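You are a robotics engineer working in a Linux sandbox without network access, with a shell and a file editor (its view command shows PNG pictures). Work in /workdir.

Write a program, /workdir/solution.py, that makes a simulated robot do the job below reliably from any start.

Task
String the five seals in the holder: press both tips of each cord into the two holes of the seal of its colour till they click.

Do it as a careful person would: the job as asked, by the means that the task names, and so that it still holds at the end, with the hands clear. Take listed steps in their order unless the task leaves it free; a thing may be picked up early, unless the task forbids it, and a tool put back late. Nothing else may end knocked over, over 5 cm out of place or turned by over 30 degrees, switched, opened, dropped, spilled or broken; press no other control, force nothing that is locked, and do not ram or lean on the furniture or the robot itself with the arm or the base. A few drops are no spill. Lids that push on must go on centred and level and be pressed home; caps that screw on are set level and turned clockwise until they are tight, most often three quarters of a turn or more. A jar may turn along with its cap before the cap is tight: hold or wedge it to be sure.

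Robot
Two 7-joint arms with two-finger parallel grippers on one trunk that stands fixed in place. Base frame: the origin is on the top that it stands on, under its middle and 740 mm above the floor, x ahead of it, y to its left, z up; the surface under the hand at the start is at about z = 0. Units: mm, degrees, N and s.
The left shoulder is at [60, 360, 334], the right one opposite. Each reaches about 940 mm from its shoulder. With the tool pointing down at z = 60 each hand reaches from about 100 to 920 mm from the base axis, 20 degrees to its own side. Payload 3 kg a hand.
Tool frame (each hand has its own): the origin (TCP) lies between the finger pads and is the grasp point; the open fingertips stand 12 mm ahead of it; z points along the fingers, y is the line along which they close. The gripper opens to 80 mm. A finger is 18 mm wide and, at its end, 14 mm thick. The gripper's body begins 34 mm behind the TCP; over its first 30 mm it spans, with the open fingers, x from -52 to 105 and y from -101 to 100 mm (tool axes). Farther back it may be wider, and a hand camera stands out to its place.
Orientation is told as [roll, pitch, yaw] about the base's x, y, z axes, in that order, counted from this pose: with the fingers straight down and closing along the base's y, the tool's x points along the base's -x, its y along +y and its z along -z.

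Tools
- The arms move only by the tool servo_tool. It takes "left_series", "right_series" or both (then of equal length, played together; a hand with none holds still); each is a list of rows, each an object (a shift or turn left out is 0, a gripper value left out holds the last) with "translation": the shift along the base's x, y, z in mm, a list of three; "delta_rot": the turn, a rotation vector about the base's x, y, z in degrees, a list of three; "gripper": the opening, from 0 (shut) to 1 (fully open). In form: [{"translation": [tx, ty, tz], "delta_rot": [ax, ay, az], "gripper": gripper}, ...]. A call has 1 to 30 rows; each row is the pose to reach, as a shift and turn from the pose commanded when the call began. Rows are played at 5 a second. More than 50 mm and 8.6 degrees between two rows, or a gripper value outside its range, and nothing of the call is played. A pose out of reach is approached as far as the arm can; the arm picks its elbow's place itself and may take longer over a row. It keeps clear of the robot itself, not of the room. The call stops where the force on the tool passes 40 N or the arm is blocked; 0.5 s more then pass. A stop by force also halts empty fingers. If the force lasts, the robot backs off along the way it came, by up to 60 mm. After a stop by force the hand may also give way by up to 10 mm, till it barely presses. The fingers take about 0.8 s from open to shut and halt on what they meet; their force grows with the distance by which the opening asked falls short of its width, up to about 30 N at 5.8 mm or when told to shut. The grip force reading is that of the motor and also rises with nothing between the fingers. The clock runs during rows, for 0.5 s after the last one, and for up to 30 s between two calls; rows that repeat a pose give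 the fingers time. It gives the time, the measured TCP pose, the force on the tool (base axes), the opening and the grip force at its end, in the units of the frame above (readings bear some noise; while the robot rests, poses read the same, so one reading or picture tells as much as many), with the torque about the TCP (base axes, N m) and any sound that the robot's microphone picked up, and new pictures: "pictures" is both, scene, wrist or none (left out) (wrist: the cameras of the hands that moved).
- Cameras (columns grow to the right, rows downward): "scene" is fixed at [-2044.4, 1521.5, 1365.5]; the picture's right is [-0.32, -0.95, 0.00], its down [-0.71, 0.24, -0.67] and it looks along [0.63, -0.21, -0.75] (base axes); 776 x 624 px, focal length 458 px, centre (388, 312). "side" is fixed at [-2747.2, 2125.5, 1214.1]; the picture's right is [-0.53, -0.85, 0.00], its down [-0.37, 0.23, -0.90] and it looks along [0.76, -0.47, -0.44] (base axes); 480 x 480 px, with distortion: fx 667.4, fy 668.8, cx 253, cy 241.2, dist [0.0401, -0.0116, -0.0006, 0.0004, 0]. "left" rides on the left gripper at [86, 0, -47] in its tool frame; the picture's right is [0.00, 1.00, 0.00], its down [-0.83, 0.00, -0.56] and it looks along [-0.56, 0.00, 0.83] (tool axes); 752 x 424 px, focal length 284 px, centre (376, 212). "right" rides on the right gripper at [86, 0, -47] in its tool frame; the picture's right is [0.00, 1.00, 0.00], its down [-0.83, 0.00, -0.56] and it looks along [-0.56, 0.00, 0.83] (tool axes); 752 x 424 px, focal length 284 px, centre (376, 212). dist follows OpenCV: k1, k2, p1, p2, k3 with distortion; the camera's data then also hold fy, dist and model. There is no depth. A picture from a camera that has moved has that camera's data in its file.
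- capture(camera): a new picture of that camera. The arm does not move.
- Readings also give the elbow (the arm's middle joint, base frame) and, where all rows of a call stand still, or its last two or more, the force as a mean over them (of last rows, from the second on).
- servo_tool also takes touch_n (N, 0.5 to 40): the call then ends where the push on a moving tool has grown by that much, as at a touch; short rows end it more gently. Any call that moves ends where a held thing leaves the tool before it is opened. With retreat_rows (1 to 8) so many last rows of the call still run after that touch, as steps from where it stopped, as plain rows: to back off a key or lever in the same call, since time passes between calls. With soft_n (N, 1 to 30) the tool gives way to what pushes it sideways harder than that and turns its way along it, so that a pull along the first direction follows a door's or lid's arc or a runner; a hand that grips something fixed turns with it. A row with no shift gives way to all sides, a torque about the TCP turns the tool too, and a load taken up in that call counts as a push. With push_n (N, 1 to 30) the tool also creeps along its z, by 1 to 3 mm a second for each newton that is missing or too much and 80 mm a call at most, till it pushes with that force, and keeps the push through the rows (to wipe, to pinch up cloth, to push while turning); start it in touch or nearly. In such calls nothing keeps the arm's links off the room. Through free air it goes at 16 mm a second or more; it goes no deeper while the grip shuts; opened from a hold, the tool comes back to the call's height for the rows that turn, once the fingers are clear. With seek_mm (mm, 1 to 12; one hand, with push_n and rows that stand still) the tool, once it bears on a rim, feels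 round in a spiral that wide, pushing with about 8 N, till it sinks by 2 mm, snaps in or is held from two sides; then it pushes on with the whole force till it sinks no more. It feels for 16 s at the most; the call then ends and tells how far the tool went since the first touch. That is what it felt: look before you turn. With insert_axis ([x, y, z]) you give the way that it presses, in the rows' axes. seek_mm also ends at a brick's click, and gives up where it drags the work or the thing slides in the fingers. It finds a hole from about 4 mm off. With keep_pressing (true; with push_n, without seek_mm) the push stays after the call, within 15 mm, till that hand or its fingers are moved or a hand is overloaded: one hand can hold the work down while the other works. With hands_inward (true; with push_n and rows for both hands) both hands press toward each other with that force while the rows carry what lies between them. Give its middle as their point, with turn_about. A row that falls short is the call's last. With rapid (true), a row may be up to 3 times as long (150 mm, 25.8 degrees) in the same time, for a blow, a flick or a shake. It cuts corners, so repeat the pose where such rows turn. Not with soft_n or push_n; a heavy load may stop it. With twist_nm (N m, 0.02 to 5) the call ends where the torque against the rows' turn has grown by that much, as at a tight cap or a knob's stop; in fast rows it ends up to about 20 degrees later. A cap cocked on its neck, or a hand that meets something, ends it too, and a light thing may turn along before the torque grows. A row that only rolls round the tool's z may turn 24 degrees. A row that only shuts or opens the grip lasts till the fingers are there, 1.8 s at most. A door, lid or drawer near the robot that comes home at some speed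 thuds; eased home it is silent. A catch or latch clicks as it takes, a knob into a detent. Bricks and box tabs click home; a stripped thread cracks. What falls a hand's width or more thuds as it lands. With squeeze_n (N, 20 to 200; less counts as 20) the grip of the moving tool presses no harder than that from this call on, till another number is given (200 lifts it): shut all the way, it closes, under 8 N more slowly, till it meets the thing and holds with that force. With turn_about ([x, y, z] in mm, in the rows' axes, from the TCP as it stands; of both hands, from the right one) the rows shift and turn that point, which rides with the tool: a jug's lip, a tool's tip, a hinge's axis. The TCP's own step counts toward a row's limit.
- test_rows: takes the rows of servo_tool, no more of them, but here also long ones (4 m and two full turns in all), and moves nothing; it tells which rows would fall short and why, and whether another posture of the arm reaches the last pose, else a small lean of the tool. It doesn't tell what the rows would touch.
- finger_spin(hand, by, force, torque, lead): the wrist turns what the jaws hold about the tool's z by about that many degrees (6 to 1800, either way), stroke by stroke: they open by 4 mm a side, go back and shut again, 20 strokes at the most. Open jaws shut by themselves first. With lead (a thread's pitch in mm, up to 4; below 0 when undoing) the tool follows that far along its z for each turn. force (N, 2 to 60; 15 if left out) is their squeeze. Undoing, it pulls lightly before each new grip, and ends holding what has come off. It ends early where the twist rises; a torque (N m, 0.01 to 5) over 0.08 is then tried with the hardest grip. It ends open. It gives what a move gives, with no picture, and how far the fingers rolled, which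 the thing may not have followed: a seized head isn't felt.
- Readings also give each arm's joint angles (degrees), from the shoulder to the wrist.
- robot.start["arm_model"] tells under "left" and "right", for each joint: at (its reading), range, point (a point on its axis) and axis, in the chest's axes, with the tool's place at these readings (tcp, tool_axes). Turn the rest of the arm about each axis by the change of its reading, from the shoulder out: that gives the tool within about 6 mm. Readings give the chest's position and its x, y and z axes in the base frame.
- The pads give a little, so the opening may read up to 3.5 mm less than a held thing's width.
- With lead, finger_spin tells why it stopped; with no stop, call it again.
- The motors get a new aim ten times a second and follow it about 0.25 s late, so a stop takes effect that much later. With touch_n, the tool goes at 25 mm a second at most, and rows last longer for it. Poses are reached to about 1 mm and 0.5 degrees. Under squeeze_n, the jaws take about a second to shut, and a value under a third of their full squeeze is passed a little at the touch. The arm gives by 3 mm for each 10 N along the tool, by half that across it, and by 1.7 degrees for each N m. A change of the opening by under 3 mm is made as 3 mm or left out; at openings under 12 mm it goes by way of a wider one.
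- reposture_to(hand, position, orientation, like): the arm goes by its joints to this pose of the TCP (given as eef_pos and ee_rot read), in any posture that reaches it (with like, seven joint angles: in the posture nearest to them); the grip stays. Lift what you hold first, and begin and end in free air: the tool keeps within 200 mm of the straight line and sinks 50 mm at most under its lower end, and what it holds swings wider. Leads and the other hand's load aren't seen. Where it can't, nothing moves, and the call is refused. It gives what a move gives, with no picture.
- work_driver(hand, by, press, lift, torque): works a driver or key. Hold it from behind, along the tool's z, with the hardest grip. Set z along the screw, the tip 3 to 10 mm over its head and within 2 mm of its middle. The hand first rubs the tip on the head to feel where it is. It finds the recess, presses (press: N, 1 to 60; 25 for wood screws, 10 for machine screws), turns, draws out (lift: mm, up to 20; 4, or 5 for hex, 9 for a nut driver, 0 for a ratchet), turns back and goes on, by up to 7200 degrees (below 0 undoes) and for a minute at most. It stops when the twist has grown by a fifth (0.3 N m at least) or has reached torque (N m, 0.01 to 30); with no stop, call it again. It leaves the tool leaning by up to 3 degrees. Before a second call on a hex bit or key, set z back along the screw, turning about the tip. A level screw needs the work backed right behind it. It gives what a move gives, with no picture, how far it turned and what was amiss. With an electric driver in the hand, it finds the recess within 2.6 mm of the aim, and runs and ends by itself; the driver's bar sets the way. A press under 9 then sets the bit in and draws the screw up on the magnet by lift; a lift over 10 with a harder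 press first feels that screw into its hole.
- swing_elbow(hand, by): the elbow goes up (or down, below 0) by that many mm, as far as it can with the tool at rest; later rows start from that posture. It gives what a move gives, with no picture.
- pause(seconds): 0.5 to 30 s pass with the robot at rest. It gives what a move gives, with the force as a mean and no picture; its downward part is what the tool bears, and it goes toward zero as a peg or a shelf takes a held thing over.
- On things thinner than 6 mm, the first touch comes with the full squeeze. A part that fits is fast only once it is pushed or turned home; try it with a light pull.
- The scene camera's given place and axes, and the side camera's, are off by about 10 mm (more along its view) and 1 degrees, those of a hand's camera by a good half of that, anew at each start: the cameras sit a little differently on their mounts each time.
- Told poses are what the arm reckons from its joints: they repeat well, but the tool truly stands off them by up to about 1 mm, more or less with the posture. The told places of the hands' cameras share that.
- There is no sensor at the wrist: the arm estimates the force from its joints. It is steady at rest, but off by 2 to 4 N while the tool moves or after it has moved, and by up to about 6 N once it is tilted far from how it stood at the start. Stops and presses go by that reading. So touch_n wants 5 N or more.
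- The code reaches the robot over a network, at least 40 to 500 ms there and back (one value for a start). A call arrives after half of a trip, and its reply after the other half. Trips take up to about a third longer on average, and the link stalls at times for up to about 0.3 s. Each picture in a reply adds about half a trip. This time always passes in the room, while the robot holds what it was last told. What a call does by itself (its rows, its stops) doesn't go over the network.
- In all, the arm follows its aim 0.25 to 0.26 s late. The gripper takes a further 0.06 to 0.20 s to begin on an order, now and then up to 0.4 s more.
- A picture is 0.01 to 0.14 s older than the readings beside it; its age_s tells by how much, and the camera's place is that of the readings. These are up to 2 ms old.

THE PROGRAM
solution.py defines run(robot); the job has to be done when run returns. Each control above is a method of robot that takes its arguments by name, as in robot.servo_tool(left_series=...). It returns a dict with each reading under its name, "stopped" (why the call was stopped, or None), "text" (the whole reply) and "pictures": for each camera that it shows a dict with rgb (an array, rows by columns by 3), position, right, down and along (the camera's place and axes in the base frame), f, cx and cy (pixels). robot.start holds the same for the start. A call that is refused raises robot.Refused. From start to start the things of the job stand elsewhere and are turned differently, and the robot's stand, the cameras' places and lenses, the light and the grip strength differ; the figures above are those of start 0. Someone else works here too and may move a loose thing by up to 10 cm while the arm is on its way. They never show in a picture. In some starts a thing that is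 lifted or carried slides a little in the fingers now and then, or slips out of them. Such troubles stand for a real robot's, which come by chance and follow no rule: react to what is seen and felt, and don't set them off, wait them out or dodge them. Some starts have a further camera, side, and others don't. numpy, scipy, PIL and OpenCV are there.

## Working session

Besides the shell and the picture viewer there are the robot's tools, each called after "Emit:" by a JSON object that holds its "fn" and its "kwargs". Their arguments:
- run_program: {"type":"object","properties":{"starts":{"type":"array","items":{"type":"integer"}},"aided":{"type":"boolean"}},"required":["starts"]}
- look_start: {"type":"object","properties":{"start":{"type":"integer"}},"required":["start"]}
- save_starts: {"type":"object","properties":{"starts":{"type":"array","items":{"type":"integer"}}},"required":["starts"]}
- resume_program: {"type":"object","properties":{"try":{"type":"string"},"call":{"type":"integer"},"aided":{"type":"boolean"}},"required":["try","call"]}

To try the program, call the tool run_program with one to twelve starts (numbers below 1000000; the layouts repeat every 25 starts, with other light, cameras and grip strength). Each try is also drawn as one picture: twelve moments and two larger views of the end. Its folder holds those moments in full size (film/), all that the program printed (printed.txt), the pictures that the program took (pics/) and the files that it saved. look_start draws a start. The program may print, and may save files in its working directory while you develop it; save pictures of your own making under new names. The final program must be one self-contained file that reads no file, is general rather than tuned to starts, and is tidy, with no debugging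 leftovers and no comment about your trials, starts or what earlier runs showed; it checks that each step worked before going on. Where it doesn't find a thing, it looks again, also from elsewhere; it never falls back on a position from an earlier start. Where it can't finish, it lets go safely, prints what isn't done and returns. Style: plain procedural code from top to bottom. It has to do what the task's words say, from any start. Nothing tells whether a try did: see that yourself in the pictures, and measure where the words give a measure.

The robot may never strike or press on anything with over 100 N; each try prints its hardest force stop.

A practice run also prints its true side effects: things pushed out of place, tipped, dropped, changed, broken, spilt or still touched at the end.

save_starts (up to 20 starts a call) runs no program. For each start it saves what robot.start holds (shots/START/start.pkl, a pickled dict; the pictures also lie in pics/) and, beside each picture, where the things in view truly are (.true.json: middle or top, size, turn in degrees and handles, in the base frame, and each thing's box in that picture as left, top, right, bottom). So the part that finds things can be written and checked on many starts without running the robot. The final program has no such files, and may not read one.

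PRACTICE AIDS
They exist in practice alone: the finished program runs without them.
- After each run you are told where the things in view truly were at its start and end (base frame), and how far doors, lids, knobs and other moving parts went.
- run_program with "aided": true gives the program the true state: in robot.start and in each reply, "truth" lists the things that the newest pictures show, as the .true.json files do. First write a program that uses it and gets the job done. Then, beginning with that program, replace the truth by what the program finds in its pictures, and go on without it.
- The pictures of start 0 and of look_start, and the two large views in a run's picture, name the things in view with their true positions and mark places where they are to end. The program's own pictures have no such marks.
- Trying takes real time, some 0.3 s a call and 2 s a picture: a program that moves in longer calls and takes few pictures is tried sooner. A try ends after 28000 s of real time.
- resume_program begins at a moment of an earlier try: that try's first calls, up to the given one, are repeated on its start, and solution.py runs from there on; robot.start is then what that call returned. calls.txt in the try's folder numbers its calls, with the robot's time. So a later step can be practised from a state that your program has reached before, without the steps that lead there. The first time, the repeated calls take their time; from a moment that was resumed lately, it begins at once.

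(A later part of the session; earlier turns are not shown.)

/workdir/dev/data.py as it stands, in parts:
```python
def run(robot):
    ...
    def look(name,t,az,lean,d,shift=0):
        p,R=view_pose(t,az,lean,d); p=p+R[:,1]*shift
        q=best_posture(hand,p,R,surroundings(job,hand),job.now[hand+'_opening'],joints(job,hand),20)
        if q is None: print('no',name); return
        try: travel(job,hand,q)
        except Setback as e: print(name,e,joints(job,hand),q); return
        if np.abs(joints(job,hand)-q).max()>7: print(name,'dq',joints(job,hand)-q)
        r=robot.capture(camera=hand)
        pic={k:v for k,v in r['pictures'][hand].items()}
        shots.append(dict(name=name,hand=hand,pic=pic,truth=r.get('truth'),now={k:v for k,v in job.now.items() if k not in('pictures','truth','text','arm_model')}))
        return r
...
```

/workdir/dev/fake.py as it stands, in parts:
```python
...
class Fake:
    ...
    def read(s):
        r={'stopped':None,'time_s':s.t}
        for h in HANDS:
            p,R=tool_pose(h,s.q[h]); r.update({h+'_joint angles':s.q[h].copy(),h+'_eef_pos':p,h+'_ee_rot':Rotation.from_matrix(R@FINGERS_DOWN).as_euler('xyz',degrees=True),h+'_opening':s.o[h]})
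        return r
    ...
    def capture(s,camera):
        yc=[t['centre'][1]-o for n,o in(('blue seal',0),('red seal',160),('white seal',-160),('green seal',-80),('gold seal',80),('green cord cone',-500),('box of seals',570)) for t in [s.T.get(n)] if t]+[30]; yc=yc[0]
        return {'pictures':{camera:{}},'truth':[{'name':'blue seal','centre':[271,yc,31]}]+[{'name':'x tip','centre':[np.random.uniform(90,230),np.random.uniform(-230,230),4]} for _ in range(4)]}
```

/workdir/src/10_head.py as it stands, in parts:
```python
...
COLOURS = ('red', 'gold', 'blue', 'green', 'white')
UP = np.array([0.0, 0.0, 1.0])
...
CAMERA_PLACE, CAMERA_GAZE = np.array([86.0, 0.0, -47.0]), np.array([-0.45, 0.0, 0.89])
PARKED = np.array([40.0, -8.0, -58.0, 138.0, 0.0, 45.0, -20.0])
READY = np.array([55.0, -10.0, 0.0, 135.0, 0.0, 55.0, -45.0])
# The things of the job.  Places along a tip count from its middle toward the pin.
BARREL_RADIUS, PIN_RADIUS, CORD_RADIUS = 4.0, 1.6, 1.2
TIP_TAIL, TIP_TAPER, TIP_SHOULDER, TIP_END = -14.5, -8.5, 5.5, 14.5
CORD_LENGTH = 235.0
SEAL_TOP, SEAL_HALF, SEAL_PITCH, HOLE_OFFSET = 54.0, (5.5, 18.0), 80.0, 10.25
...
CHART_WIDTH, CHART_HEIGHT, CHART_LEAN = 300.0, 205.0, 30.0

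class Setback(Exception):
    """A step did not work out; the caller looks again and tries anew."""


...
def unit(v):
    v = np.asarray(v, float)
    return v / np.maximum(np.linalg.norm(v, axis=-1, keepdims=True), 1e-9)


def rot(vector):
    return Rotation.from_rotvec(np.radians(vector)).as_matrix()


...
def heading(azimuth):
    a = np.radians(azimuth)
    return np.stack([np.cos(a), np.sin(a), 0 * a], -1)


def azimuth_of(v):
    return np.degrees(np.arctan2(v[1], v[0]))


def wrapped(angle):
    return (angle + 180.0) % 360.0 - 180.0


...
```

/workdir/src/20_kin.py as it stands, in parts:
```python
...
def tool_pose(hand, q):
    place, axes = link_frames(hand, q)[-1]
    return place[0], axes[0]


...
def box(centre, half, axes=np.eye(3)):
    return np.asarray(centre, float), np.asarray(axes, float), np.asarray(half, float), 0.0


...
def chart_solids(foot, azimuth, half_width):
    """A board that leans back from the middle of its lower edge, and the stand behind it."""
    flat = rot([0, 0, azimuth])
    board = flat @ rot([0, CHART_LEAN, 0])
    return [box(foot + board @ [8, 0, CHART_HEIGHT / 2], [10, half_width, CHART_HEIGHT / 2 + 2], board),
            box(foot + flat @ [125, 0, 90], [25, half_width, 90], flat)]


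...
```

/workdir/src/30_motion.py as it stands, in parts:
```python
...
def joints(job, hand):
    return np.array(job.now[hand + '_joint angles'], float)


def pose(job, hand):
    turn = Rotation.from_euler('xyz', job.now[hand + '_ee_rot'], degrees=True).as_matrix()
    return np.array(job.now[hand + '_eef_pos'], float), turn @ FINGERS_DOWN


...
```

View /tmp/m.png

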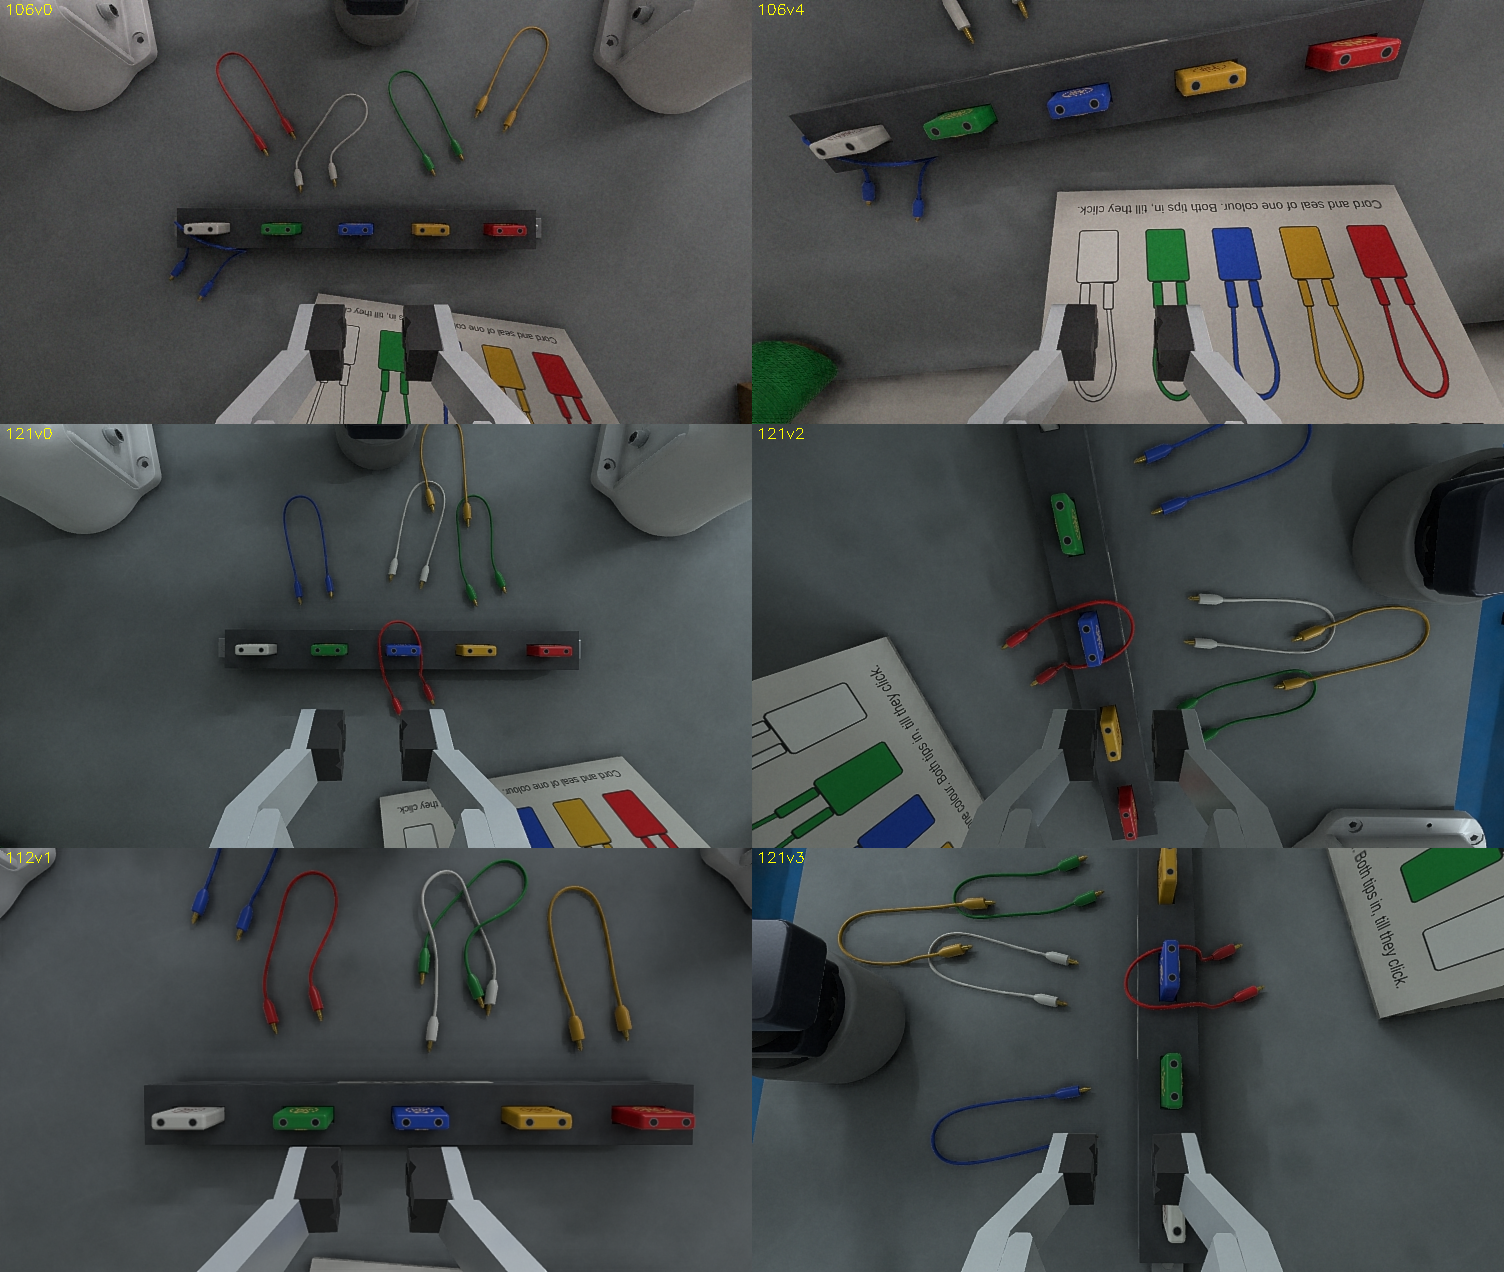

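```bash
cd /workdir && cat > dev/ds.py <<'E'
import glob,pickle,time
for f in sorted(glob.glob('/workdir/src/[1-7]*.py')): exec(compile(open(f).read(),f,'exec'))
np.set_printoptions(precision=2,suppress=True,linewidth=200)
STARTS=[104,105,106,107,108,109,110,111,112,113,114,121]
def load(s):
    S=pickle.load(open(f'/workdir/runs/011_start{s}/shots.pkl','rb'))
    T={}
    for x in S:
        for t in x['truth']:
            k=(t['name'],round(t['centre'][0]/8),round(t['centre'][1]/8)) if 'tip' in t['name'] else t['name']
            T[k]=t
    T.setdefault('seal chart',pickle.load(open('/workdir/dev/starts.pkl','rb'))[s%25]['things']['seal chart'])
    return S,list(T.values())
def show(ims,cols,f='/tmp/m.png'):
    H=max(i.shape[0] for i in ims); W=max(i.shape[1] for i in ims)
    ims=[cv2.copyMakeBorder(i,0,H-i.shape[0],0,W-i.shape[1],0) for i in ims]
    while len(ims)%cols: ims.append(np.zeros_like(ims[0]))
    cv2.imwrite(f,np.vstack([np.hstack(ims[i:i+cols]) for i in range(0,len(ims),cols)]))
def bgr(a,g=90): return np.ascontiguousarray(np.clip(a*g,0,255).astype(np.uint8)[:,:,::-1])
E
cat > src/40_camera.py <<'E'
# ---------------------------------------------------------------- pictures

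def new_shot(picture, place, axes, opening, mount):
    """A picture in colours that count from the bench's grey, with the tool pose that it was taken from."""
    rgb = np.asarray(picture['rgb'], np.float32)
    sample = rgb[::4, ::4].reshape(-1, 3) + 1
    light = sample.mean(1, keepdims=True)
    rgb = rgb / (np.median(sample / light, 0) * np.median(light))
    shot = SimpleNamespace(rgb=rgb, place=place, axes=axes, mount=mount, opening=opening,
                           f=picture['f'], middle=np.array([picture['cx'], picture['cy']]) - 0.5)
    return shot


def look(job, hand):
    picture = job.robot.capture(camera=hand)['pictures'][hand]
    return new_shot(picture, *pose(job, hand), job.now[hand + '_opening'], job.mount[hand])


def camera_of(shot):
    """Place, axes and focal length of a shot's camera; mount holds what they differ by from the told ones."""
    eye = shot.place + shot.axes @ (CAMERA_PLACE + shot.mount[:3])
    return eye, shot.axes @ CAMERA_AXES @ rot(shot.mount[3:6]), shot.f * (1 + shot.mount[6] / 100)


def pixels_of(shot, points):
    eye, axes, f = camera_of(shot)
    local = (points - eye) @ axes
    return shot.middle + f * local[..., :2] / np.maximum(local[..., 2:], 1e-3)


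def rays_of(shot, pixels):
    eye, axes, f = camera_of(shot)
    flat = (pixels - shot.middle) / f
    return eye, unit(np.concatenate([flat, np.ones_like(flat[..., :1])], -1) @ axes.T)


def in_sight(shot):
    """The mask of the pixels that the fingers do not cover."""
    mask = np.ones(shot.rgb.shape[:2], np.uint8)
    for side in (1, -1):
        for part in FINGER_OUTLINE:
            corners = np.array([(x, side * (shot.opening / 2 + y), z) for half, y, z in part for x in (-half, half)])
            pixels = pixels_of(shot, shot.place + corners @ shot.axes.T)
            cv2.fillConvexPoly(mask, cv2.convexHull(np.int32(np.round(pixels))), 0)
    return mask


def level_grid(middle, half, height, step):
    x, y = (np.arange(-h, h + step / 2, step) + m for m, h in zip(middle[:2], half))
    return np.stack(np.broadcast_arrays(x[:, None], y[None, :], float(height)), -1)


def sampled(shot, picture, points):
    """The values of a picture, or of a map made from it, at a grid of points in the room."""
    pixels = np.float32(np.clip(pixels_of(shot, points), -9, 9999))
    return cv2.remap(picture, pixels[..., 0], pixels[..., 1], cv2.INTER_LINEAR)


def disc(radius, step, hollow=-9.0):
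    n = int(radius / step) + 1
    r = step * np.hypot(*np.mgrid[-n:n + 1, -n:n + 1])
    weight = np.clip((radius - r) / step + 0.5, 0, 1) * np.clip((r - hollow) / step + 0.5, 0, 1)
    return np.float32(weight / weight.sum())


def peaks(score, least, apart):
    top = (score >= cv2.dilate(score, np.ones((2 * apart + 1,) * 2))) & (score > least)
    found = np.argwhere(top)
    return found[np.argsort(-score[top])]


# ---------------------------------------------------------------- seals

def holes_in(shot, middle, half):
    """The dark round spots at the height of the seals' tops within some area."""
    step = 0.5
    grid = level_grid(middle, half, SEAL_TOP, step)
    value = sampled(shot, shot.rgb * in_sight(shot)[..., None], grid).max(2)
    inner = cv2.filter2D(value, -1, disc(1.6, step))
    soft = cv2.GaussianBlur(value, (0, 0), 1.2)
    around = np.min([np.roll(soft, np.int32(np.round(heading(a)[:2] * 4.1 / step)), (0, 1)) for a in range(0, 360, 30)], 0)
    depth = cv2.GaussianBlur(cv2.filter2D(value, -1, disc(3.8, step, 2.6)) - cv2.filter2D(value, -1, disc(2.6, step)), (0, 0), 1)
    holes = []
    for i, j in peaks(np.float32(depth * (around > 1.2 * inner + 0.08)), 0.05, 6)[:60]:
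        patch = depth[i - 1:i + 2, j - 1:j + 2]
        if patch.shape == (3, 3):
            slip = [(p[2] - p[0]) / max(4 * p[1] - 2 * p[0] - 2 * p[2], 1e-6) for p in (patch[:, 1], patch[1])]
            holes.append(grid[i, j] + step * np.append(np.clip(slip, -1, 1), 0))
    return holes


def colour_name(rgb):
    tint = rgb / rgb.sum()
    return min(COLOURS, key=lambda colour: np.linalg.norm(tint - TINTS[colour]))


def seals_in(shot, middle, half):
    """The seals that show both their holes, each as the two holes' places, by colour."""
    holes = holes_in(shot, middle, half)
    best = {}
    for a in holes:
        for b in holes:
            if b[1] - a[1] > HOLE_OFFSET and abs(np.linalg.norm(b - a) / (2 * HOLE_OFFSET) - 1) < 0.12:
                across = np.cross(UP, unit(b - a))
                between = np.array([[a + t * (b - a) + s * across for t in (0.25, 0.4, 0.5, 0.6, 0.75)] for s in (-2, 0, 2)])
                beside = np.array([[(a + b) / 2 + s * across for s in (-10, 10)]])
                top, off = sampled(shot, shot.rgb, between).reshape(-1, 3), sampled(shot, shot.rgb, beside)
                value = top.max(1)
                flaw = value.std() / value.mean() + 0.3 * off.max(2).min() / value.mean()
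                colour = colour_name(top.mean(0))
                if flaw < best.get(colour, (0.3,))[0]:
                    best[colour] = flaw, np.array([a, b])
    return {colour: pair for colour, (_, pair) in best.items()}


def fit_mount(shots, sightings):
    """Finds how a camera sits on its hand from the holes seen in differently turned shots; gives the holes."""
    mount = shots[0].mount
    colours = [colour for colour in COLOURS if any(colour in seen for seen in sightings)]
    first = [np.median([seen[colour] for seen in sightings if colour in seen], 0) for colour in colours]
    marks = [(shot, colours.index(colour), pixels_of(shot, pair))
             for shot, seen in zip(shots, sightings) for colour, pair in seen.items()]

    def holes_of(x):
        return np.dstack([x[8:].reshape(-1, 2, 2), np.full((len(colours), 2), SEAL_TOP + x[7])])

    def misfit(x):
        mount[:] = x[:7]
        holes = holes_of(x)
        return np.concatenate([x[:8] / MOUNT_SPREAD] + [(pixels_of(shot, holes[k]) - seen).ravel() / 0.6 for shot, k, seen in marks])

    x = np.concatenate([mount, [0], np.array(first)[..., :2].ravel()])
    for loss in ('soft_l1', 'cauchy'):
        x = least_squares(misfit, x, loss=loss, f_scale=3).x
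    error = np.abs(misfit(x)[8:]).reshape(-1, 4).max(1) * 0.6
    return dict(zip(colours, holes_of(x))), error


E
python3 - <<'E'
s=open('/workdir/src/10_head.py').read()
s=s.replace("PARKED = ","""CAMERA_AXES = np.array([[0.0, -0.8269, -0.5623], [1.0, 0.0, 0.0], [0.0, -0.5623, 0.8269]])
MOUNT_SPREAD = np.array([5, 5, 5, 0.7, 0.7, 0.7, 1.0, 0.4])
FINGER_OUTLINE = [[(10, -1, 13.5), (10, 15, 13.5), (10, -1, -7), (10, 16, -7)],
                  [(12, 6, -4), (12, 17, -4), (13, 12, -40), (13, 36, -40), (13, 31, -18)]]
PARKED = """)
s=s.replace("CORD_LENGTH =","""TINTS = {'red': (0.7, 0.15, 0.15), 'gold': (0.53, 0.36, 0.11), 'blue': (0.15, 0.23, 0.62),
         'green': (0.17, 0.6, 0.23), 'white': (0.34, 0.33, 0.33)}
CORD_LENGTH =""")
open('/workdir/src/10_head.py','w').write(s)
E
cat > /tmp/h.py <<'E'
exec(open('/workdir/dev/ds.py').read())
import sys
mode=sys.argv[1]
def mk(x,mount):
    job=SimpleNamespace(now=x['now']); p,R=pose(job,x['hand']); c=x['pic']
    if mode=='cam':
        R=Rotation.from_matrix(np.array([c['right'],c['down'],c['along']]).T@CAMERA_AXES.T).as_matrix(); p=np.array(c['position'])-R@CAMERA_PLACE
    if mode=='fk': p,R=tool_pose(x['hand'],joints(job,x['hand']))
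    return new_shot(c,p,R,x['now'][x['hand']+'_opening'],mount)
M={}
for s in STARTS:
    S,T=load(s); mount=np.zeros(7); shots=[mk(x,mount) for x in S[:5]]
    t=time.time()
    seen=[seals_in(sh,(271,0),(70,300)) for sh in shots]
    seals,err=fit_mount(shots,seen)
    e=np.array([seals[t_['name'].split()[0]].mean(0)-t_['centre']-[0,0,23] for t_ in T if t_['name'].endswith(' seal')])
    print(s,[len(v) for v in seen],mount,'err',np.sort(err)[[len(err)//2,-2,-1]],'off',e.mean(0),'gap %.2f'%np.mean([np.linalg.norm(p[1]-p[0]) for p in seals.values()]),round(time.time()-t,1))
    M[s]=mount,seals
pickle.dump(M,open(f'/workdir/dev/mounts_{mode}.pkl','wb'))
E
python3 /tmp/h.py eef; python3 /tmp/h.py cam
```

```text
104 [5, 4, 5, 5, 2] [ 4.61 -2.4  -2.31  0.18 -0.08  0.43 -0.33] err [0.43 0.86 0.87] off [-0.04 -0.13 -0.24] gap 21.01 0.4
105 [5, 4, 5, 5, 3] [ 6.39 -2.98 -8.41  0.38 -0.02  0.81 -0.21] err [0.29 0.48 0.49] off [ 0.19 -0.15  0.44] gap 21.01 0.4
106 [5, 3, 5, 5, 2] [-1.36 -0.44 -1.62 -0.    0.34 -0.36  0.05] err [0.17 0.36 0.41] off [-0.    0.07  0.01] gap 20.98 0.4
107 [5, 3, 5, 4, 2] [-2.5   1.07  8.48  0.1  -0.5  -0.17 -0.33] err [0.19 0.33 0.34] off [0.12 0.07 0.25] gap 21.02 0.4
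108 [5, 3, 5, 5, 2] [-3.67  0.18 -2.64  0.69  0.14  0.17 -0.34] err [0.27 0.44 0.44] off [-0.3   0.15  0.04] gap 21.12 0.4
109 [5, 2, 5, 5, 2] [-4.09 -5.98 -0.04 -0.12  0.15  0.04 -0.44] err [0.32 0.46 0.55] off [-0.33  0.21 -0.09] gap 21.01 0.4
110 [5, 3, 5, 5, 2] [ 0.27  4.49 -5.1   0.27 -0.13 -0.1  -0.77] err [0.3  0.6  0.72] off [-0.13  0.12 -0.22] gap 21.16 0.4
111 [5, 3, 5, 5, 2] [-5.85  5.29 -5.58 -0.2   0.35  0.54  0.06] err [0.15 0.27 0.31] off [0.77 0.1  0.13] gap 21.03 0.4
112 [5, 3, 5, 4, 2] [-9.3   1.02  4.09 -0.87 -0.31 -0.06  0.62] err [0.25 0.43 0.46] off [ 0.12 -0.16  0.2 ] gap 20.97 0.4
113 [5, 3, 5, 5, 2] [-3.83 -0.77  1.16  0.51  0.52 -0.12 -1.36] err [0.3  0.67 0.7 ] off [0.03 0.28 0.02] gap 21.25 0.4
114 [5, 4, 4, 4, 2] [ 1.32  2.98  9.57 -0.11  0.27 -0.15 -0.01] err [0.27 0.6  0.88] off [ 0.53  0.31 -0.23] gap 20.98 0.4
121 [5, 4, 5, 5, 2] [-2.51  1.02 -9.15  0.1   0.06 -0.24  0.33] err [0.16 0.31 0.32] off [-0.23 -0.06  0.13] gap 20.95 0.4
104 [5, 4, 5, 5, 2] [ 5.57 -1.69 -2.31  0.07 -0.2   0.31 -0.4 ] err [0.07 0.14 0.15] off [ 0.47 -0.17  0.08] gap 21.08 0.4
105 [5, 4, 5, 5, 3] [ 6.44 -2.4  -8.8   0.56 -0.12  0.63  0.17] err [0.28 0.44 0.46] off [-0.52  0.5   0.39] gap 20.97 0.4
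106 [5, 3, 5, 5, 2] [-1.72  0.04 -1.01  0.02  0.21 -0.22 -0.45] err [0.16 0.25 0.36] off [ 0.97 -0.32 -0.08] gap 21.05 0.4
107 [5, 3, 5, 4, 2] [-2.17  0.69  8.36  0.13 -0.46 -0.05 -0.1 ] err [0.08 0.17 0.17] off [ 0.21 -0.6   0.03] gap 20.98 0.4
108 [5, 3, 5, 5, 2] [-3.37  0.14 -2.54  0.71  0.14  0.31  0.26] err [0.1  0.18 0.2 ] off [-1.54  0.15 -0.04] gap 20.97 0.4
109 [5, 2, 5, 5, 2] [-3.7  -5.62 -0.38 -0.06  0.08 -0.09  0.03] err [0.25 0.36 0.4 ] off [-0.04 -0.63  0.05] gap 20.91 0.4
110 [5, 3, 5, 5, 2] [ 1.19  4.82 -5.42  0.27 -0.2  -0.22  0.04] err [0.17 0.28 0.39] off [-0.25  0.54  0.39] gap 21.02 0.4
111 [5, 3, 5, 5, 2] [-6.81  5.86 -6.13 -0.37  0.2   0.36 -0.27] err [0.13 0.23 0.23] off [0.13 0.5  0.07] gap 21.09 0.5
112 [5, 3, 5, 4, 2] [-9.63  0.73  4.4  -0.7  -0.16 -0.11  0.17] err [0.15 0.29 0.4 ] off [-0.03  0.77  0.29] gap 21.01 0.4
113 [5, 3, 5, 5, 2] [-1.6   0.77  0.49  0.22  0.1  -0.01  0.12] err [0.32 0.86 0.94] off [ 1.03 -0.08  0.21] gap 21.03 0.4
114 [5, 4, 4, 4, 2] [ 1.29  4.19  9.65 -0.05 -0.04 -0.23 -0.3 ] err [0.12 0.31 0.33] off [ 1.38 -0.03 -0.09] gap 21.03 0.4
121 [5, 4, 5, 5, 2] [-4.01  1.08 -9.25  0.09  0.09 -0.16 -0.33] err [0.07 0.15 0.16] off [ 0.66  0.28 -0.02] gap 21.06 0.5
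```

```bash
cd /workdir && python3 - <<'E'
s=open('src/10_head.py').read()
s=s.replace("0.7, 1.0, 0.4])","0.7, 0.4])").replace("10.25","10.5")
open('src/10_head.py','w').write(s)
s=open('src/40_camera.py').read()
s=s.replace('''    """Place, axes and focal length of a shot's camera; mount holds what they differ by from the told ones."""''','''    """Place and axes of a shot's camera; mount holds the shift and turn by which it sits off its told place."""''')
s=s.replace("rot(shot.mount[3:6]), shot.f * (1 + shot.mount[6] / 100)","rot(shot.mount[3:])").replace("eye, axes, f = camera_of","eye, axes = camera_of").replace("+ f * local","+ shot.f * local").replace("shot.middle) / f","shot.middle) / shot.f")
s=s.replace("x[8:]","x[7:]").replace("SEAL_TOP + x[7]","SEAL_TOP + x[6]").replace("mount[:] = x[:7]","mount[:] = x[:6]").replace("x[:8] / MOUNT","x[:7] / MOUNT").replace("misfit(x)[8:]","misfit(x)[7:]")
open('src/40_camera.py','w').write(s)
E
sed -i 's/np.zeros(7)/np.zeros(6)/' /tmp/h.py; python3 /tmp/h.py eef | cut -c1-150 | awk '{print $1,$(NF-6),$(NF-5),$(NF-4),$(NF-3)}' | tr '\n' ';'
cat >> dev/ds.py <<'E'
def shots_of(s):
    S,T=load(s); mount,seals=pickle.load(open('/workdir/dev/mounts_eef.pkl','rb'))[s]
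    sh=[new_shot(x['pic'],*pose(SimpleNamespace(now=x['now']),x['hand']),x['now'][x['hand']+'_opening'],mount) for x in S]
    tips=[(t['name'].split()[0],np.array(t['centre'],float),t['yaw']+90) for t in T if t['name'].endswith('tip')]
    return sh,tips,seals,T
E
cat > /tmp/k.py <<'E'
exec(open('/workdir/dev/ds.py').read())
st={c:[] for c in COLOURS+('pin',)}; ims=[]
for s in STARTS:
    sh,tips,seals,T=shots_of(s)
    for k in (0,5):
      row=[]
      for c in COLOURS:
        t=[t for t in tips if t[0]==c][0]; u=heading(t[2]); v=np.cross(UP,u)
        g=t[1]+np.arange(-12,12,.25)[:,None,None]*v+np.arange(-22,20,.25)[None,:,None]*u
        p=pixels_of(sh[k],t[1]); row.append(bgr(sampled(sh[k],sh[k].rgb,g)))
        if k==5 and 20<p[0]<730 and 20<p[1]<280:
            st[c].append(sampled(sh[k],sh[k].rgb,(t[1]+np.arange(-6,3)[:,None,None]*u+np.arange(-2,3)[None,:,None]*v)).mean((0,1)))
            st['pin'].append(sampled(sh[k],sh[k].rgb,(t[1]+np.arange(9,13)[:,None,None]*u+np.array([-.5,.5])[None,:,None]*v)).mean((0,1)))
      if k==0 or s<108: ims+=row
print()
for c,v in st.items():
    v=np.array(v); print(c,len(v),v.mean(0),v.std(0),'tint',(v/v.sum(1,keepdims=True)).mean(0),(v/v.sum(1,keepdims=True)).std(0))
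show(ims,10)
E
python3 /tmp/k.py
```

```text
104 off [-0.07 -0.15 -0.21];105 [ 0.16 -0.17 0.47];106 [-0. 0.07 0. ];107 [0.07 0.11 0.3 ];108 off [-0.33 0.13 0.08];109 off [-0.37 0.18 -0.03];110 off [-0.23 0.06 -0.12];111 off [0.78 0.11 0.12];112 [ 0.2 -0.09 0.11];113 off [-0.07 0.2 0.19];114 [ 0.53 0.31 -0.23];121 off [-0.2 -0.07 0.09];
red 11 [1.7  0.37 0.41] [0.23 0.09 0.1 ] tint [0.69 0.15 0.16] [0.03 0.02 0.02]
gold 5 [1.6  1.14 0.3 ] [0.12 0.09 0.02] tint [0.53 0.37 0.1 ] [0. 0. 0.]
blue 6 [0.43 0.68 1.55] [0.05 0.08 0.22] tint [0.16 0.26 0.58] [0.02 0.   0.02]
green 10 [0.34 1.09 0.49] [0.06 0.11 0.06] tint [0.17 0.57 0.26] [0.01 0.02 0.  ]
white 9 [1.89 1.8  1.72] [0.12 0.12 0.11] tint [0.35 0.33 0.32] [0. 0. 0.]
pin 41 [1.23 0.98 0.46] [0.22 0.19 0.11] tint [0.46 0.37 0.17] [0.01 0.   0.01]
```

View /tmp/m.png

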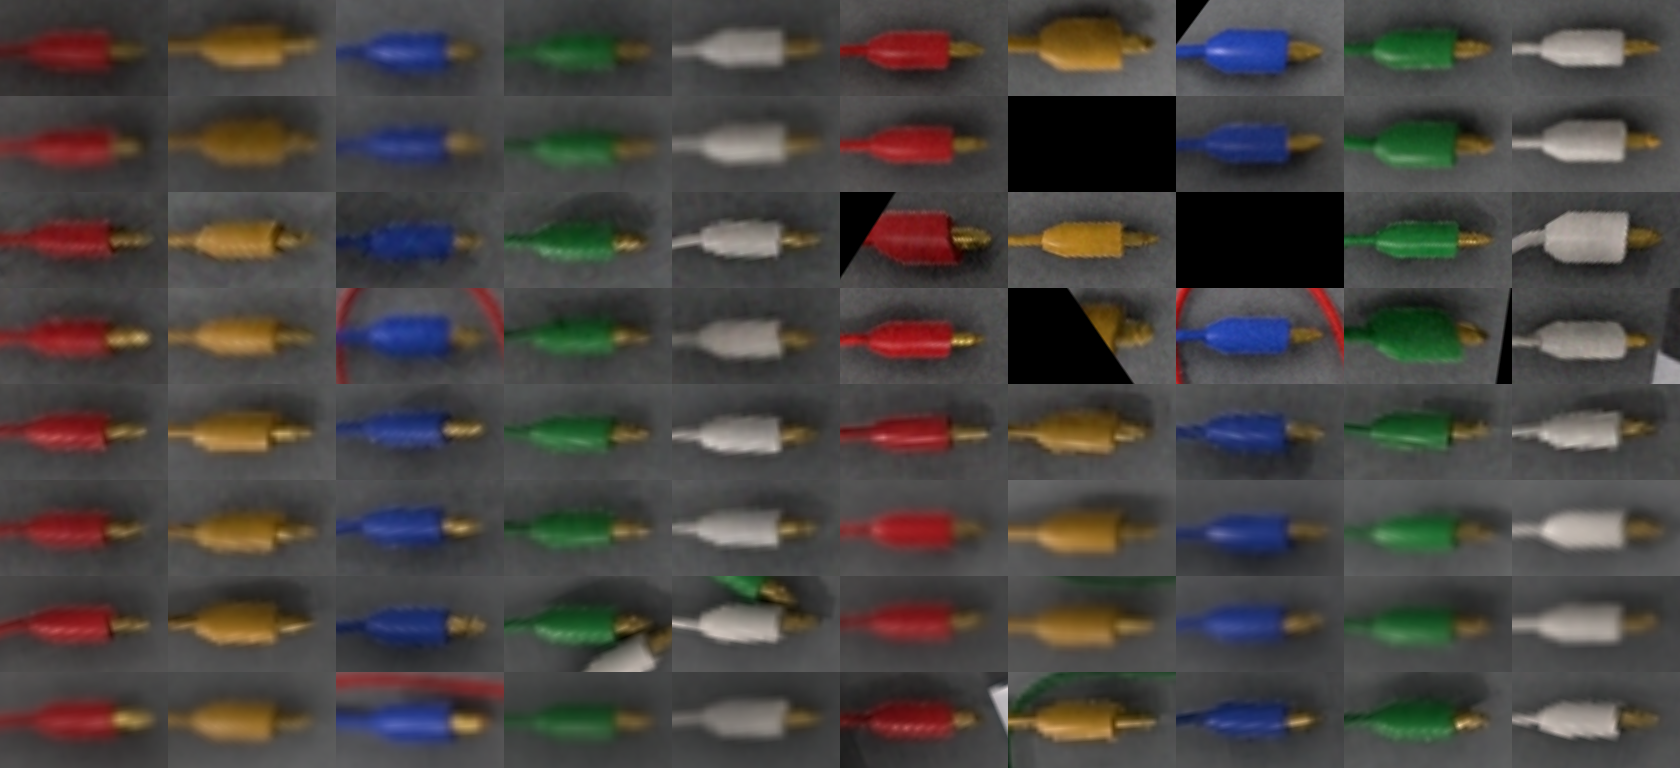

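```bash
cd /workdir && python3 - <<'E'
s=open('src/10_head.py').read()
i=s.index('TINTS ='); j=s.index('CORD_LENGTH =')
s=s[:i]+"""TINTS = {'red': (0.69, 0.15, 0.16), 'gold': (0.53, 0.37, 0.10), 'blue': (0.16, 0.26, 0.58),
         'green': (0.17, 0.57, 0.26), 'white': (0.35, 0.33, 0.32)}
BARREL_PROFILE = [(TIP_TAIL, 1.8), (TIP_TAPER, BARREL_RADIUS), (TIP_SHOULDER, BARREL_RADIUS)]
PIN_PROFILE = [(TIP_SHOULDER, PIN_RADIUS), (11.5, PIN_RADIUS), (TIP_END, 0.7)]
"""+s[j:]
s=s.replace("4.0, 1.6, 1.2","4.0, 1.8, 1.2")
s=s.replace("\n\nclass Setback","MAP_MIDDLE, MAP_HALF = np.array([220.0, 0.0]), np.array([260.0, 380.0])\n\n\nclass Setback")
open('src/10_head.py','w').write(s)
E
cat > src/45_tips.py <<'E'
# ---------------------------------------------------------------- the chart

def chart_points(foot, azimuth, across, up):
    """Places on the chart's board; foot and azimuth may be stacks."""
    back, side = heading(azimuth)[..., None, :], heading(azimuth + 90)[..., None, :]
    slope = np.sin(np.radians(CHART_LEAN)) * back + np.cos(np.radians(CHART_LEAN)) * UP
    return foot[..., None, :] + np.asarray(across)[:, None] * side + np.asarray(up)[:, None] * slope


def find_chart(shots, front):
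    """The middle of the chart's lower edge and the way that it leans, from its bright outline, or None."""
    n, half = 14, CHART_WIDTH / 2
    rim = np.array([(a, 0, 0, 1) for a in np.linspace(8 - half, half - 8, 2 * n)]
                   + [(s * half, u, -s, 0) for s in (1, -1) for u in np.linspace(10, 130, n)])
    lights = [np.where(in_sight(shot), np.log(cv2.GaussianBlur(shot.rgb.min(2), (0, 0), 1) + 0.1) + 9, 0) for shot in shots]

    def contrast(guess, reach):
        total = 0
        for shot, light in zip(shots, lights):
            inside, outside = (sampled(shot, light, chart_points(guess * [1, 1, 0], guess[:, 2], *(rim[:, :2] + r * rim[:, 2:]).T))
                               for r in (reach, -reach))
            total += np.where(np.minimum(inside, outside) > 7.5, np.clip(inside - outside, -0.3, 0.5), 0).mean(1)
        return total / len(shots)

    guess = np.mgrid[front:500:7, -300:301:8, -40:41:3].reshape(3, -1).T.astype(float)
    score = np.concatenate([contrast(part, 6) for part in np.array_split(guess, 12)])
    guess = guess[score.argmax()] + np.mgrid[-8:9:2, -10:11:2, -4:5].reshape(3, -1).T
    score = contrast(guess, 3)
    best = guess[score.argmax()]
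    return (best * [1, 1, 0], best[2]) if score.max() > 0.15 else None


# ---------------------------------------------------------------- cords and tips

def inks(rgb, ground):
    """How much of each cord's colour, and of brass, the pixels hold; ground is the brightness around them."""
    light = rgb.mean(-1)
    chroma = (rgb - light[..., None]) / (3 * light[..., None] + 0.3)
    hues = np.float32([TINTS[colour] for colour in COLOURS[:4]]) - np.float32(1 / 3)
    amount = chroma @ np.float32(unit(hues)).T
    nearest = amount.argmax(-1)
    ink = {colour: np.clip(1.7 * amount[..., k] / np.linalg.norm(hues[k]) - 0.25, 0, 1) * (nearest == k)
           for k, colour in enumerate(COLOURS[:4])}
    ink['brass'] = np.clip(amount[..., 1] / 0.09 - 0.25, 0, 1) * (nearest == 1)
    ink['white'] = np.clip((light / (ground + 0.05) - 1.15) / 0.55, 0, 1) * np.clip(2.5 - amount.max(-1) / 0.03, 0, 1)
    return ink


def hidden_by(shot, solids, mask):
    """Clears the pixels of a mask that some boxes cover."""
    signs = np.mgrid[-1:2:2, -1:2:2, -1:2:2].reshape(3, -1).T
    eye, view = camera_of(shot)
    for centre, axes, half, _ in solids:
        corners = centre + (signs * half) @ axes.T
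        if ((corners - eye) @ view[:, 2]).min() > 5:
            cv2.fillConvexPoly(mask, cv2.convexHull(np.int32(np.round(pixels_of(shot, corners)))), 0)
    return mask


def ink_maps(shot, grid, screens):
    """The inks on a level grid with a step of 1 mm, leaving out what lies behind the fingers or some boxes."""
    rgb = sampled(shot, shot.rgb, grid)
    seen = sampled(shot, np.float32(hidden_by(shot, screens, in_sight(shot))), grid) > 0.99
    light = np.where(seen, rgb.mean(2), 1)
    ground = cv2.medianBlur(np.uint8(np.clip(100 * light, 0, 255)), 31) / np.float32(100)
    return {name: np.float32(ink * seen) for name, ink in inks(rgb, ground).items()}


def tips_on(ink, grid, colour):
    """The tips of one colour on a map of inks, the likeliest first."""
    marks = [(t, s, 1 / 15, 0) for t in (-9, -6, -3, 0, 3) for s in (-2.5, 0, 2.5)]
    marks += [(t, k * s, -1 / 10, 0) for t, s in ((-17, 6), (-12, 6.5), (-6, 7.5), (1, 7.5), (8.5, 4.5), (13, 4.5)) for k in (1, -1)]
    marks += [(t, 0, 0, 0.7 / 3) for t in (8, 10, 12)] + [(-15, 0, 0.15, 0)]
    marks += [(t, s, 0, -0.15) for t, s in ((18, 0), (20, 0), (17, 3.5), (17, -3.5), (10, 5), (10, -5))]
    along, across, of_colour, of_brass = np.float32(marks).T
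    trials = np.mgrid[-5:9, -1:2, 0:360:10].reshape(3, -1).T
    ahead, aside = heading(trials[:, 2])[:, None, :2], heading(trials[:, 2] + 90)[:, None, :2]
    spots = np.float32((trials[:, :1] + along)[..., None] * ahead + (trials[:, 1:2] + across)[..., None] * aside)
    tips = []
    for cell in peaks(cv2.GaussianBlur(ink[colour], (0, 0), 2.8), 0.5, 3)[:40]:
        rows, columns = spots[..., 0] + np.float32(cell[0]), spots[..., 1] + np.float32(cell[1])
        score = (cv2.remap(ink[colour], columns, rows, cv2.INTER_LINEAR) @ of_colour
                 + cv2.remap(ink['brass'], columns, rows, cv2.INTER_LINEAR) @ of_brass)
        t, s, azimuth = trials[score.argmax()]
        centre = grid[tuple(cell)] + t * heading(azimuth) + s * heading(azimuth + 90)
        tips.append(SimpleNamespace(colour=colour, centre=centre, way=heading(azimuth), score=score.max()))
    kept = []
    for tip in sorted(tips, key=lambda tip: -tip.score):
        if tip.score > 0.7 and all(np.linalg.norm(barrel_of(tip) - barrel_of(other)) > 7 for other in kept):
            kept.append(tip)
    return kept


def barrel_of(tip):
    return tip.centre - 3 * tip.way


def outline_gap(shot, pixels, centre, way, profile):
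    """How far pixels lie outside the picture of a round, convex part of a tip."""
    fan = heading(np.arange(0, 360, 15.0))[:, :2]
    side = unit(np.cross(way, [0.01, 0.02, 1]))
    ring = fan @ [side, np.cross(way, side)]
    outline = pixels_of(shot, np.concatenate([centre + t * way + r * ring for t, r in profile]))
    ahead = unit(outline[-len(fan):].mean(0) - outline[:len(fan)].mean(0))
    normals = (fan @ [ahead, ahead[::-1] * [-1, 1]]).T
    return (pixels @ normals - (outline @ normals).max(0)).max(1)


def pixels_round(shot, centre, way, profile):
    """The visible pixels within the picture of a round body."""
    middle = np.int32(pixels_of(shot, centre))
    rows, columns = np.nonzero(in_sight(shot))
    pixels = np.stack([columns, rows], 1)
    pixels = pixels[np.abs(pixels - middle).max(1) < 90]
    return pixels[outline_gap(shot, pixels, centre, way, profile) < 0]


def fit_tip(shots, tip):
    """Refines the place and direction of a tip till its outline fits some shots."""
    patches = []
    for shot in shots:
        pixels = pixels_round(shot, tip.centre, tip.way, [(-13, 7), (-9, 9), (8, 9), (19, 5)])
        if len(pixels) < 100:
            return None
        rgb = shot.rgb[pixels[:, 1], pixels[:, 0]]
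        patches.append((shot, pixels, inks(rgb, np.percentile(rgb.mean(1), 40))))

    def way_of(x):
        return np.cos(np.radians(x[4])) * heading(x[3]) + np.sin(np.radians(x[4])) * UP

    def misfit(x):
        parts = []
        for shot, pixels, ink in patches:
            barrel, pin = (0.5 - 0.5 * np.tanh(outline_gap(shot, pixels, x[:3], way_of(x), profile))
                           for profile in (BARREL_PROFILE, PIN_PROFILE))
            if tip.colour == 'gold':
                parts.append(np.minimum(barrel + 0.7 * pin, 1) - ink['gold'])
            else:
                parts += [barrel - ink[tip.colour], 0.7 * (pin * (1 - barrel) - ink['brass'])]
        return np.concatenate(parts + [[x[4] / 20]])

    first = np.append(tip.centre, [azimuth_of(tip.way), np.degrees(np.arcsin(tip.way[2]))])
    fit = least_squares(misfit, first, x_scale=[1, 1, 1, 5, 5], loss='soft_l1', f_scale=0.4, max_nfev=25)
    area = sum((outline_gap(shot, pixels, fit.x[:3], way_of(fit.x), BARREL_PROFILE) < 0).sum() for shot, pixels, _ in patches)
    return SimpleNamespace(colour=tip.colour, centre=fit.x[:3], way=way_of(fit.x), score=tip.score,
                           misfit=(fit.fun ** 2).sum() / max(area, 1))


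E
cat > /tmp/d.py <<'E'
exec(open('/workdir/dev/ds.py').read())
sc=[];fp=[];E=[]
for s in STARTS:
    sh,tips,seals,T=shots_of(s)
    t=time.time(); ch=find_chart([sh[0],sh[3]],300); c=[t_ for t_ in T if t_['name']=='seal chart'][0]
    az=c['yaw']+90; foot=np.array(c['centre'])*[1,1,0]-71.5*heading(az)
    print(s,'chart',ch and (ch[0]-foot,ch[1]-az),round(time.time()-t,1),end=' ')
    screens=[box(p.mean(0)-[0,0,12],[7,19.5,13]) for p in seals.values()]+chart_solids(foot,az,152)[:1]
    t=time.time()
    for k in (0,2):
        grid=level_grid(MAP_MIDDLE,MAP_HALF,4,1); ink=ink_maps(sh[k],grid,screens)
        for col in COLOURS:
            f=tips_on(ink,grid,col); used=set()
            for tc in [x for x in tips if x[0]==col]:
                m=[i for i,x in enumerate(f) if np.linalg.norm(x.centre-tc[1])<4 and abs(wrapped(azimuth_of(x.way)-tc[2]))<20]
                if m: used.add(m[0]); sc.append((round(float(f[m[0]].score),2),s,k,col))
                elif k==0: print('MISS',k,tc,end=' ')
            fp+=[(round(float(x.score),2),s,k,col,x.centre[:2].round().tolist()) for i,x in enumerate(f) if i not in used]
    print(round(time.time()-t,1),end=' '); t=time.time(); n=0
    for col,c,az in tips:
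        pp=np.array([pixels_of(x,c) for x in sh[5:7]])
        if (np.abs(pp-[376,165])<[230,110]).all():
            r=fit_tip(sh[5:7],SimpleNamespace(colour=col,centre=c+np.random.uniform(-2,2,3),way=heading(az+8),score=1)); n+=1
            d=r.centre-c; E.append([COLOURS.index(col),d@heading(az),d@heading(az+90),d[2],wrapped(azimuth_of(r.way)-az),np.degrees(np.arcsin(r.way[2])),r.misfit])
    print(n,round(time.time()-t,1))
print(sorted(sc)[:8],np.median([x[0] for x in sc])); print(sorted(fp)[::-1][:12])
E=np.array(E)
for k in range(5): e=E[E[:,0]==k,1:]; print(COLOURS[k],len(e),e.mean(0),e.std(0),np.abs(e).max(0))
E
python3 /tmp/d.py
```

```text
104 chart (array([-151.77,  -38.23,    0.  ]), np.float64(5.0)) 1.0 0.2 5 0.6
105 chart (array([ 2.71, -1.46, -0.  ]), np.float64(-1.0)) 0.8 0.2 6 0.7
106 chart (array([ 1.8 ,  1.05, -0.  ]), np.float64(0.0)) 0.9 0.2 4 0.5
107 chart (array([-0.03,  0.71,  0.  ]), np.float64(0.0)) 0.7 0.2 2 0.2
108 chart (array([ 0.4 ,  2.26, -0.  ]), np.float64(0.0)) 0.7 0.2 5 0.6
109 chart (array([ 1.33, -0.01,  0.  ]), np.float64(0.0)) 0.8 0.2 5 0.7
110 chart (array([ 4.32, -5.92,  0.  ]), np.float64(0.0)) 0.8 0.2 6 0.7
111 chart (array([1.38, 1.3 , 0.  ]), np.float64(-1.0)) 0.8 0.2 6 0.8
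112 chart (array([ 2.23,  0.77, -0.  ]), np.float64(1.0)) 0.7 0.2 5 0.7
113 chart (array([ 1.32, -3.08, -0.  ]), np.float64(-1.0)) 0.8 0.2 4 0.4
114 chart (array([ 4.46, -2.5 , -0.  ]), np.float64(0.0)) 0.8 0.2 4 0.4
121 chart (array([2.41, 2.42, 0.  ]), np.float64(0.0)) 0.8 MISS 0 ('red', array([345.,  28.,   4.]), 24.0) 0.2 4 0.5
[(1.05, 121, 0, 'red'), (1.45, 114, 0, 'green'), (1.47, 112, 0, 'green'), (1.49, 105, 0, 'green'), (1.5, 105, 0, 'green'), (1.51, 114, 0, 'green'), (1.57, 104, 0, 'green'), (1.57, 107, 0, 'green')] 1.76
[(1.08, 114, 2, 'white', [99.0, -298.0]), (1.01, 111, 2, 'white', [52.0, -269.0]), (0.98, 104, 2, 'white', [35.0, -269.0]), (0.96, 121, 0, 'white', [1.0, -315.0]), (0.96, 105, 2, 'white', [32.0, -270.0]), (0.95, 106, 0, 'white', [3.0, -315.0]), (0.91, 109, 0, 'white', [3.0, -313.0]), (0.89, 111, 2, 'white', [48.0, -309.0]), (0.87, 110, 2, 'white', [41.0, -269.0]), (0.86, 106, 2, 'white', [52.0, -268.0]), (0.85, 121, 2, 'white', [51.0, -268.0]), (0.85, 114, 2, 'white', [49.0, -302.0])]
red 9 [-0.57  0.31  0.74 -0.97 -2.26  0.04] [0.36 0.68 0.96 0.9  2.7  0.01] [1.37 1.28 2.21 3.02 7.7  0.06]
gold 8 [-0.35  0.17 -0.25  0.49 -2.78  0.03] [0.59 0.4  0.79 0.91 1.91 0.01] [1.39 0.64 1.6  2.64 5.44 0.05]
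blue 5 [-0.34  0.36  1.09 -1.35 -1.87  0.03] [0.22 0.16 0.34 0.64 1.34 0.01] [0.74 0.58 1.33 2.18 4.28 0.04]
green 16 [-0.36  0.36 -0.59  0.06 -1.27  0.05] [0.57 0.34 0.67 0.89 2.11 0.03] [1.91 1.01 1.56 1.99 4.58 0.13]
white 18 [-0.56  0.01  0.18 -0.78 -1.2   0.06] [0.45 0.39 1.07 0.6  1.33 0.05] [1.21 1.03 2.31 1.89 3.41 0.23]
```

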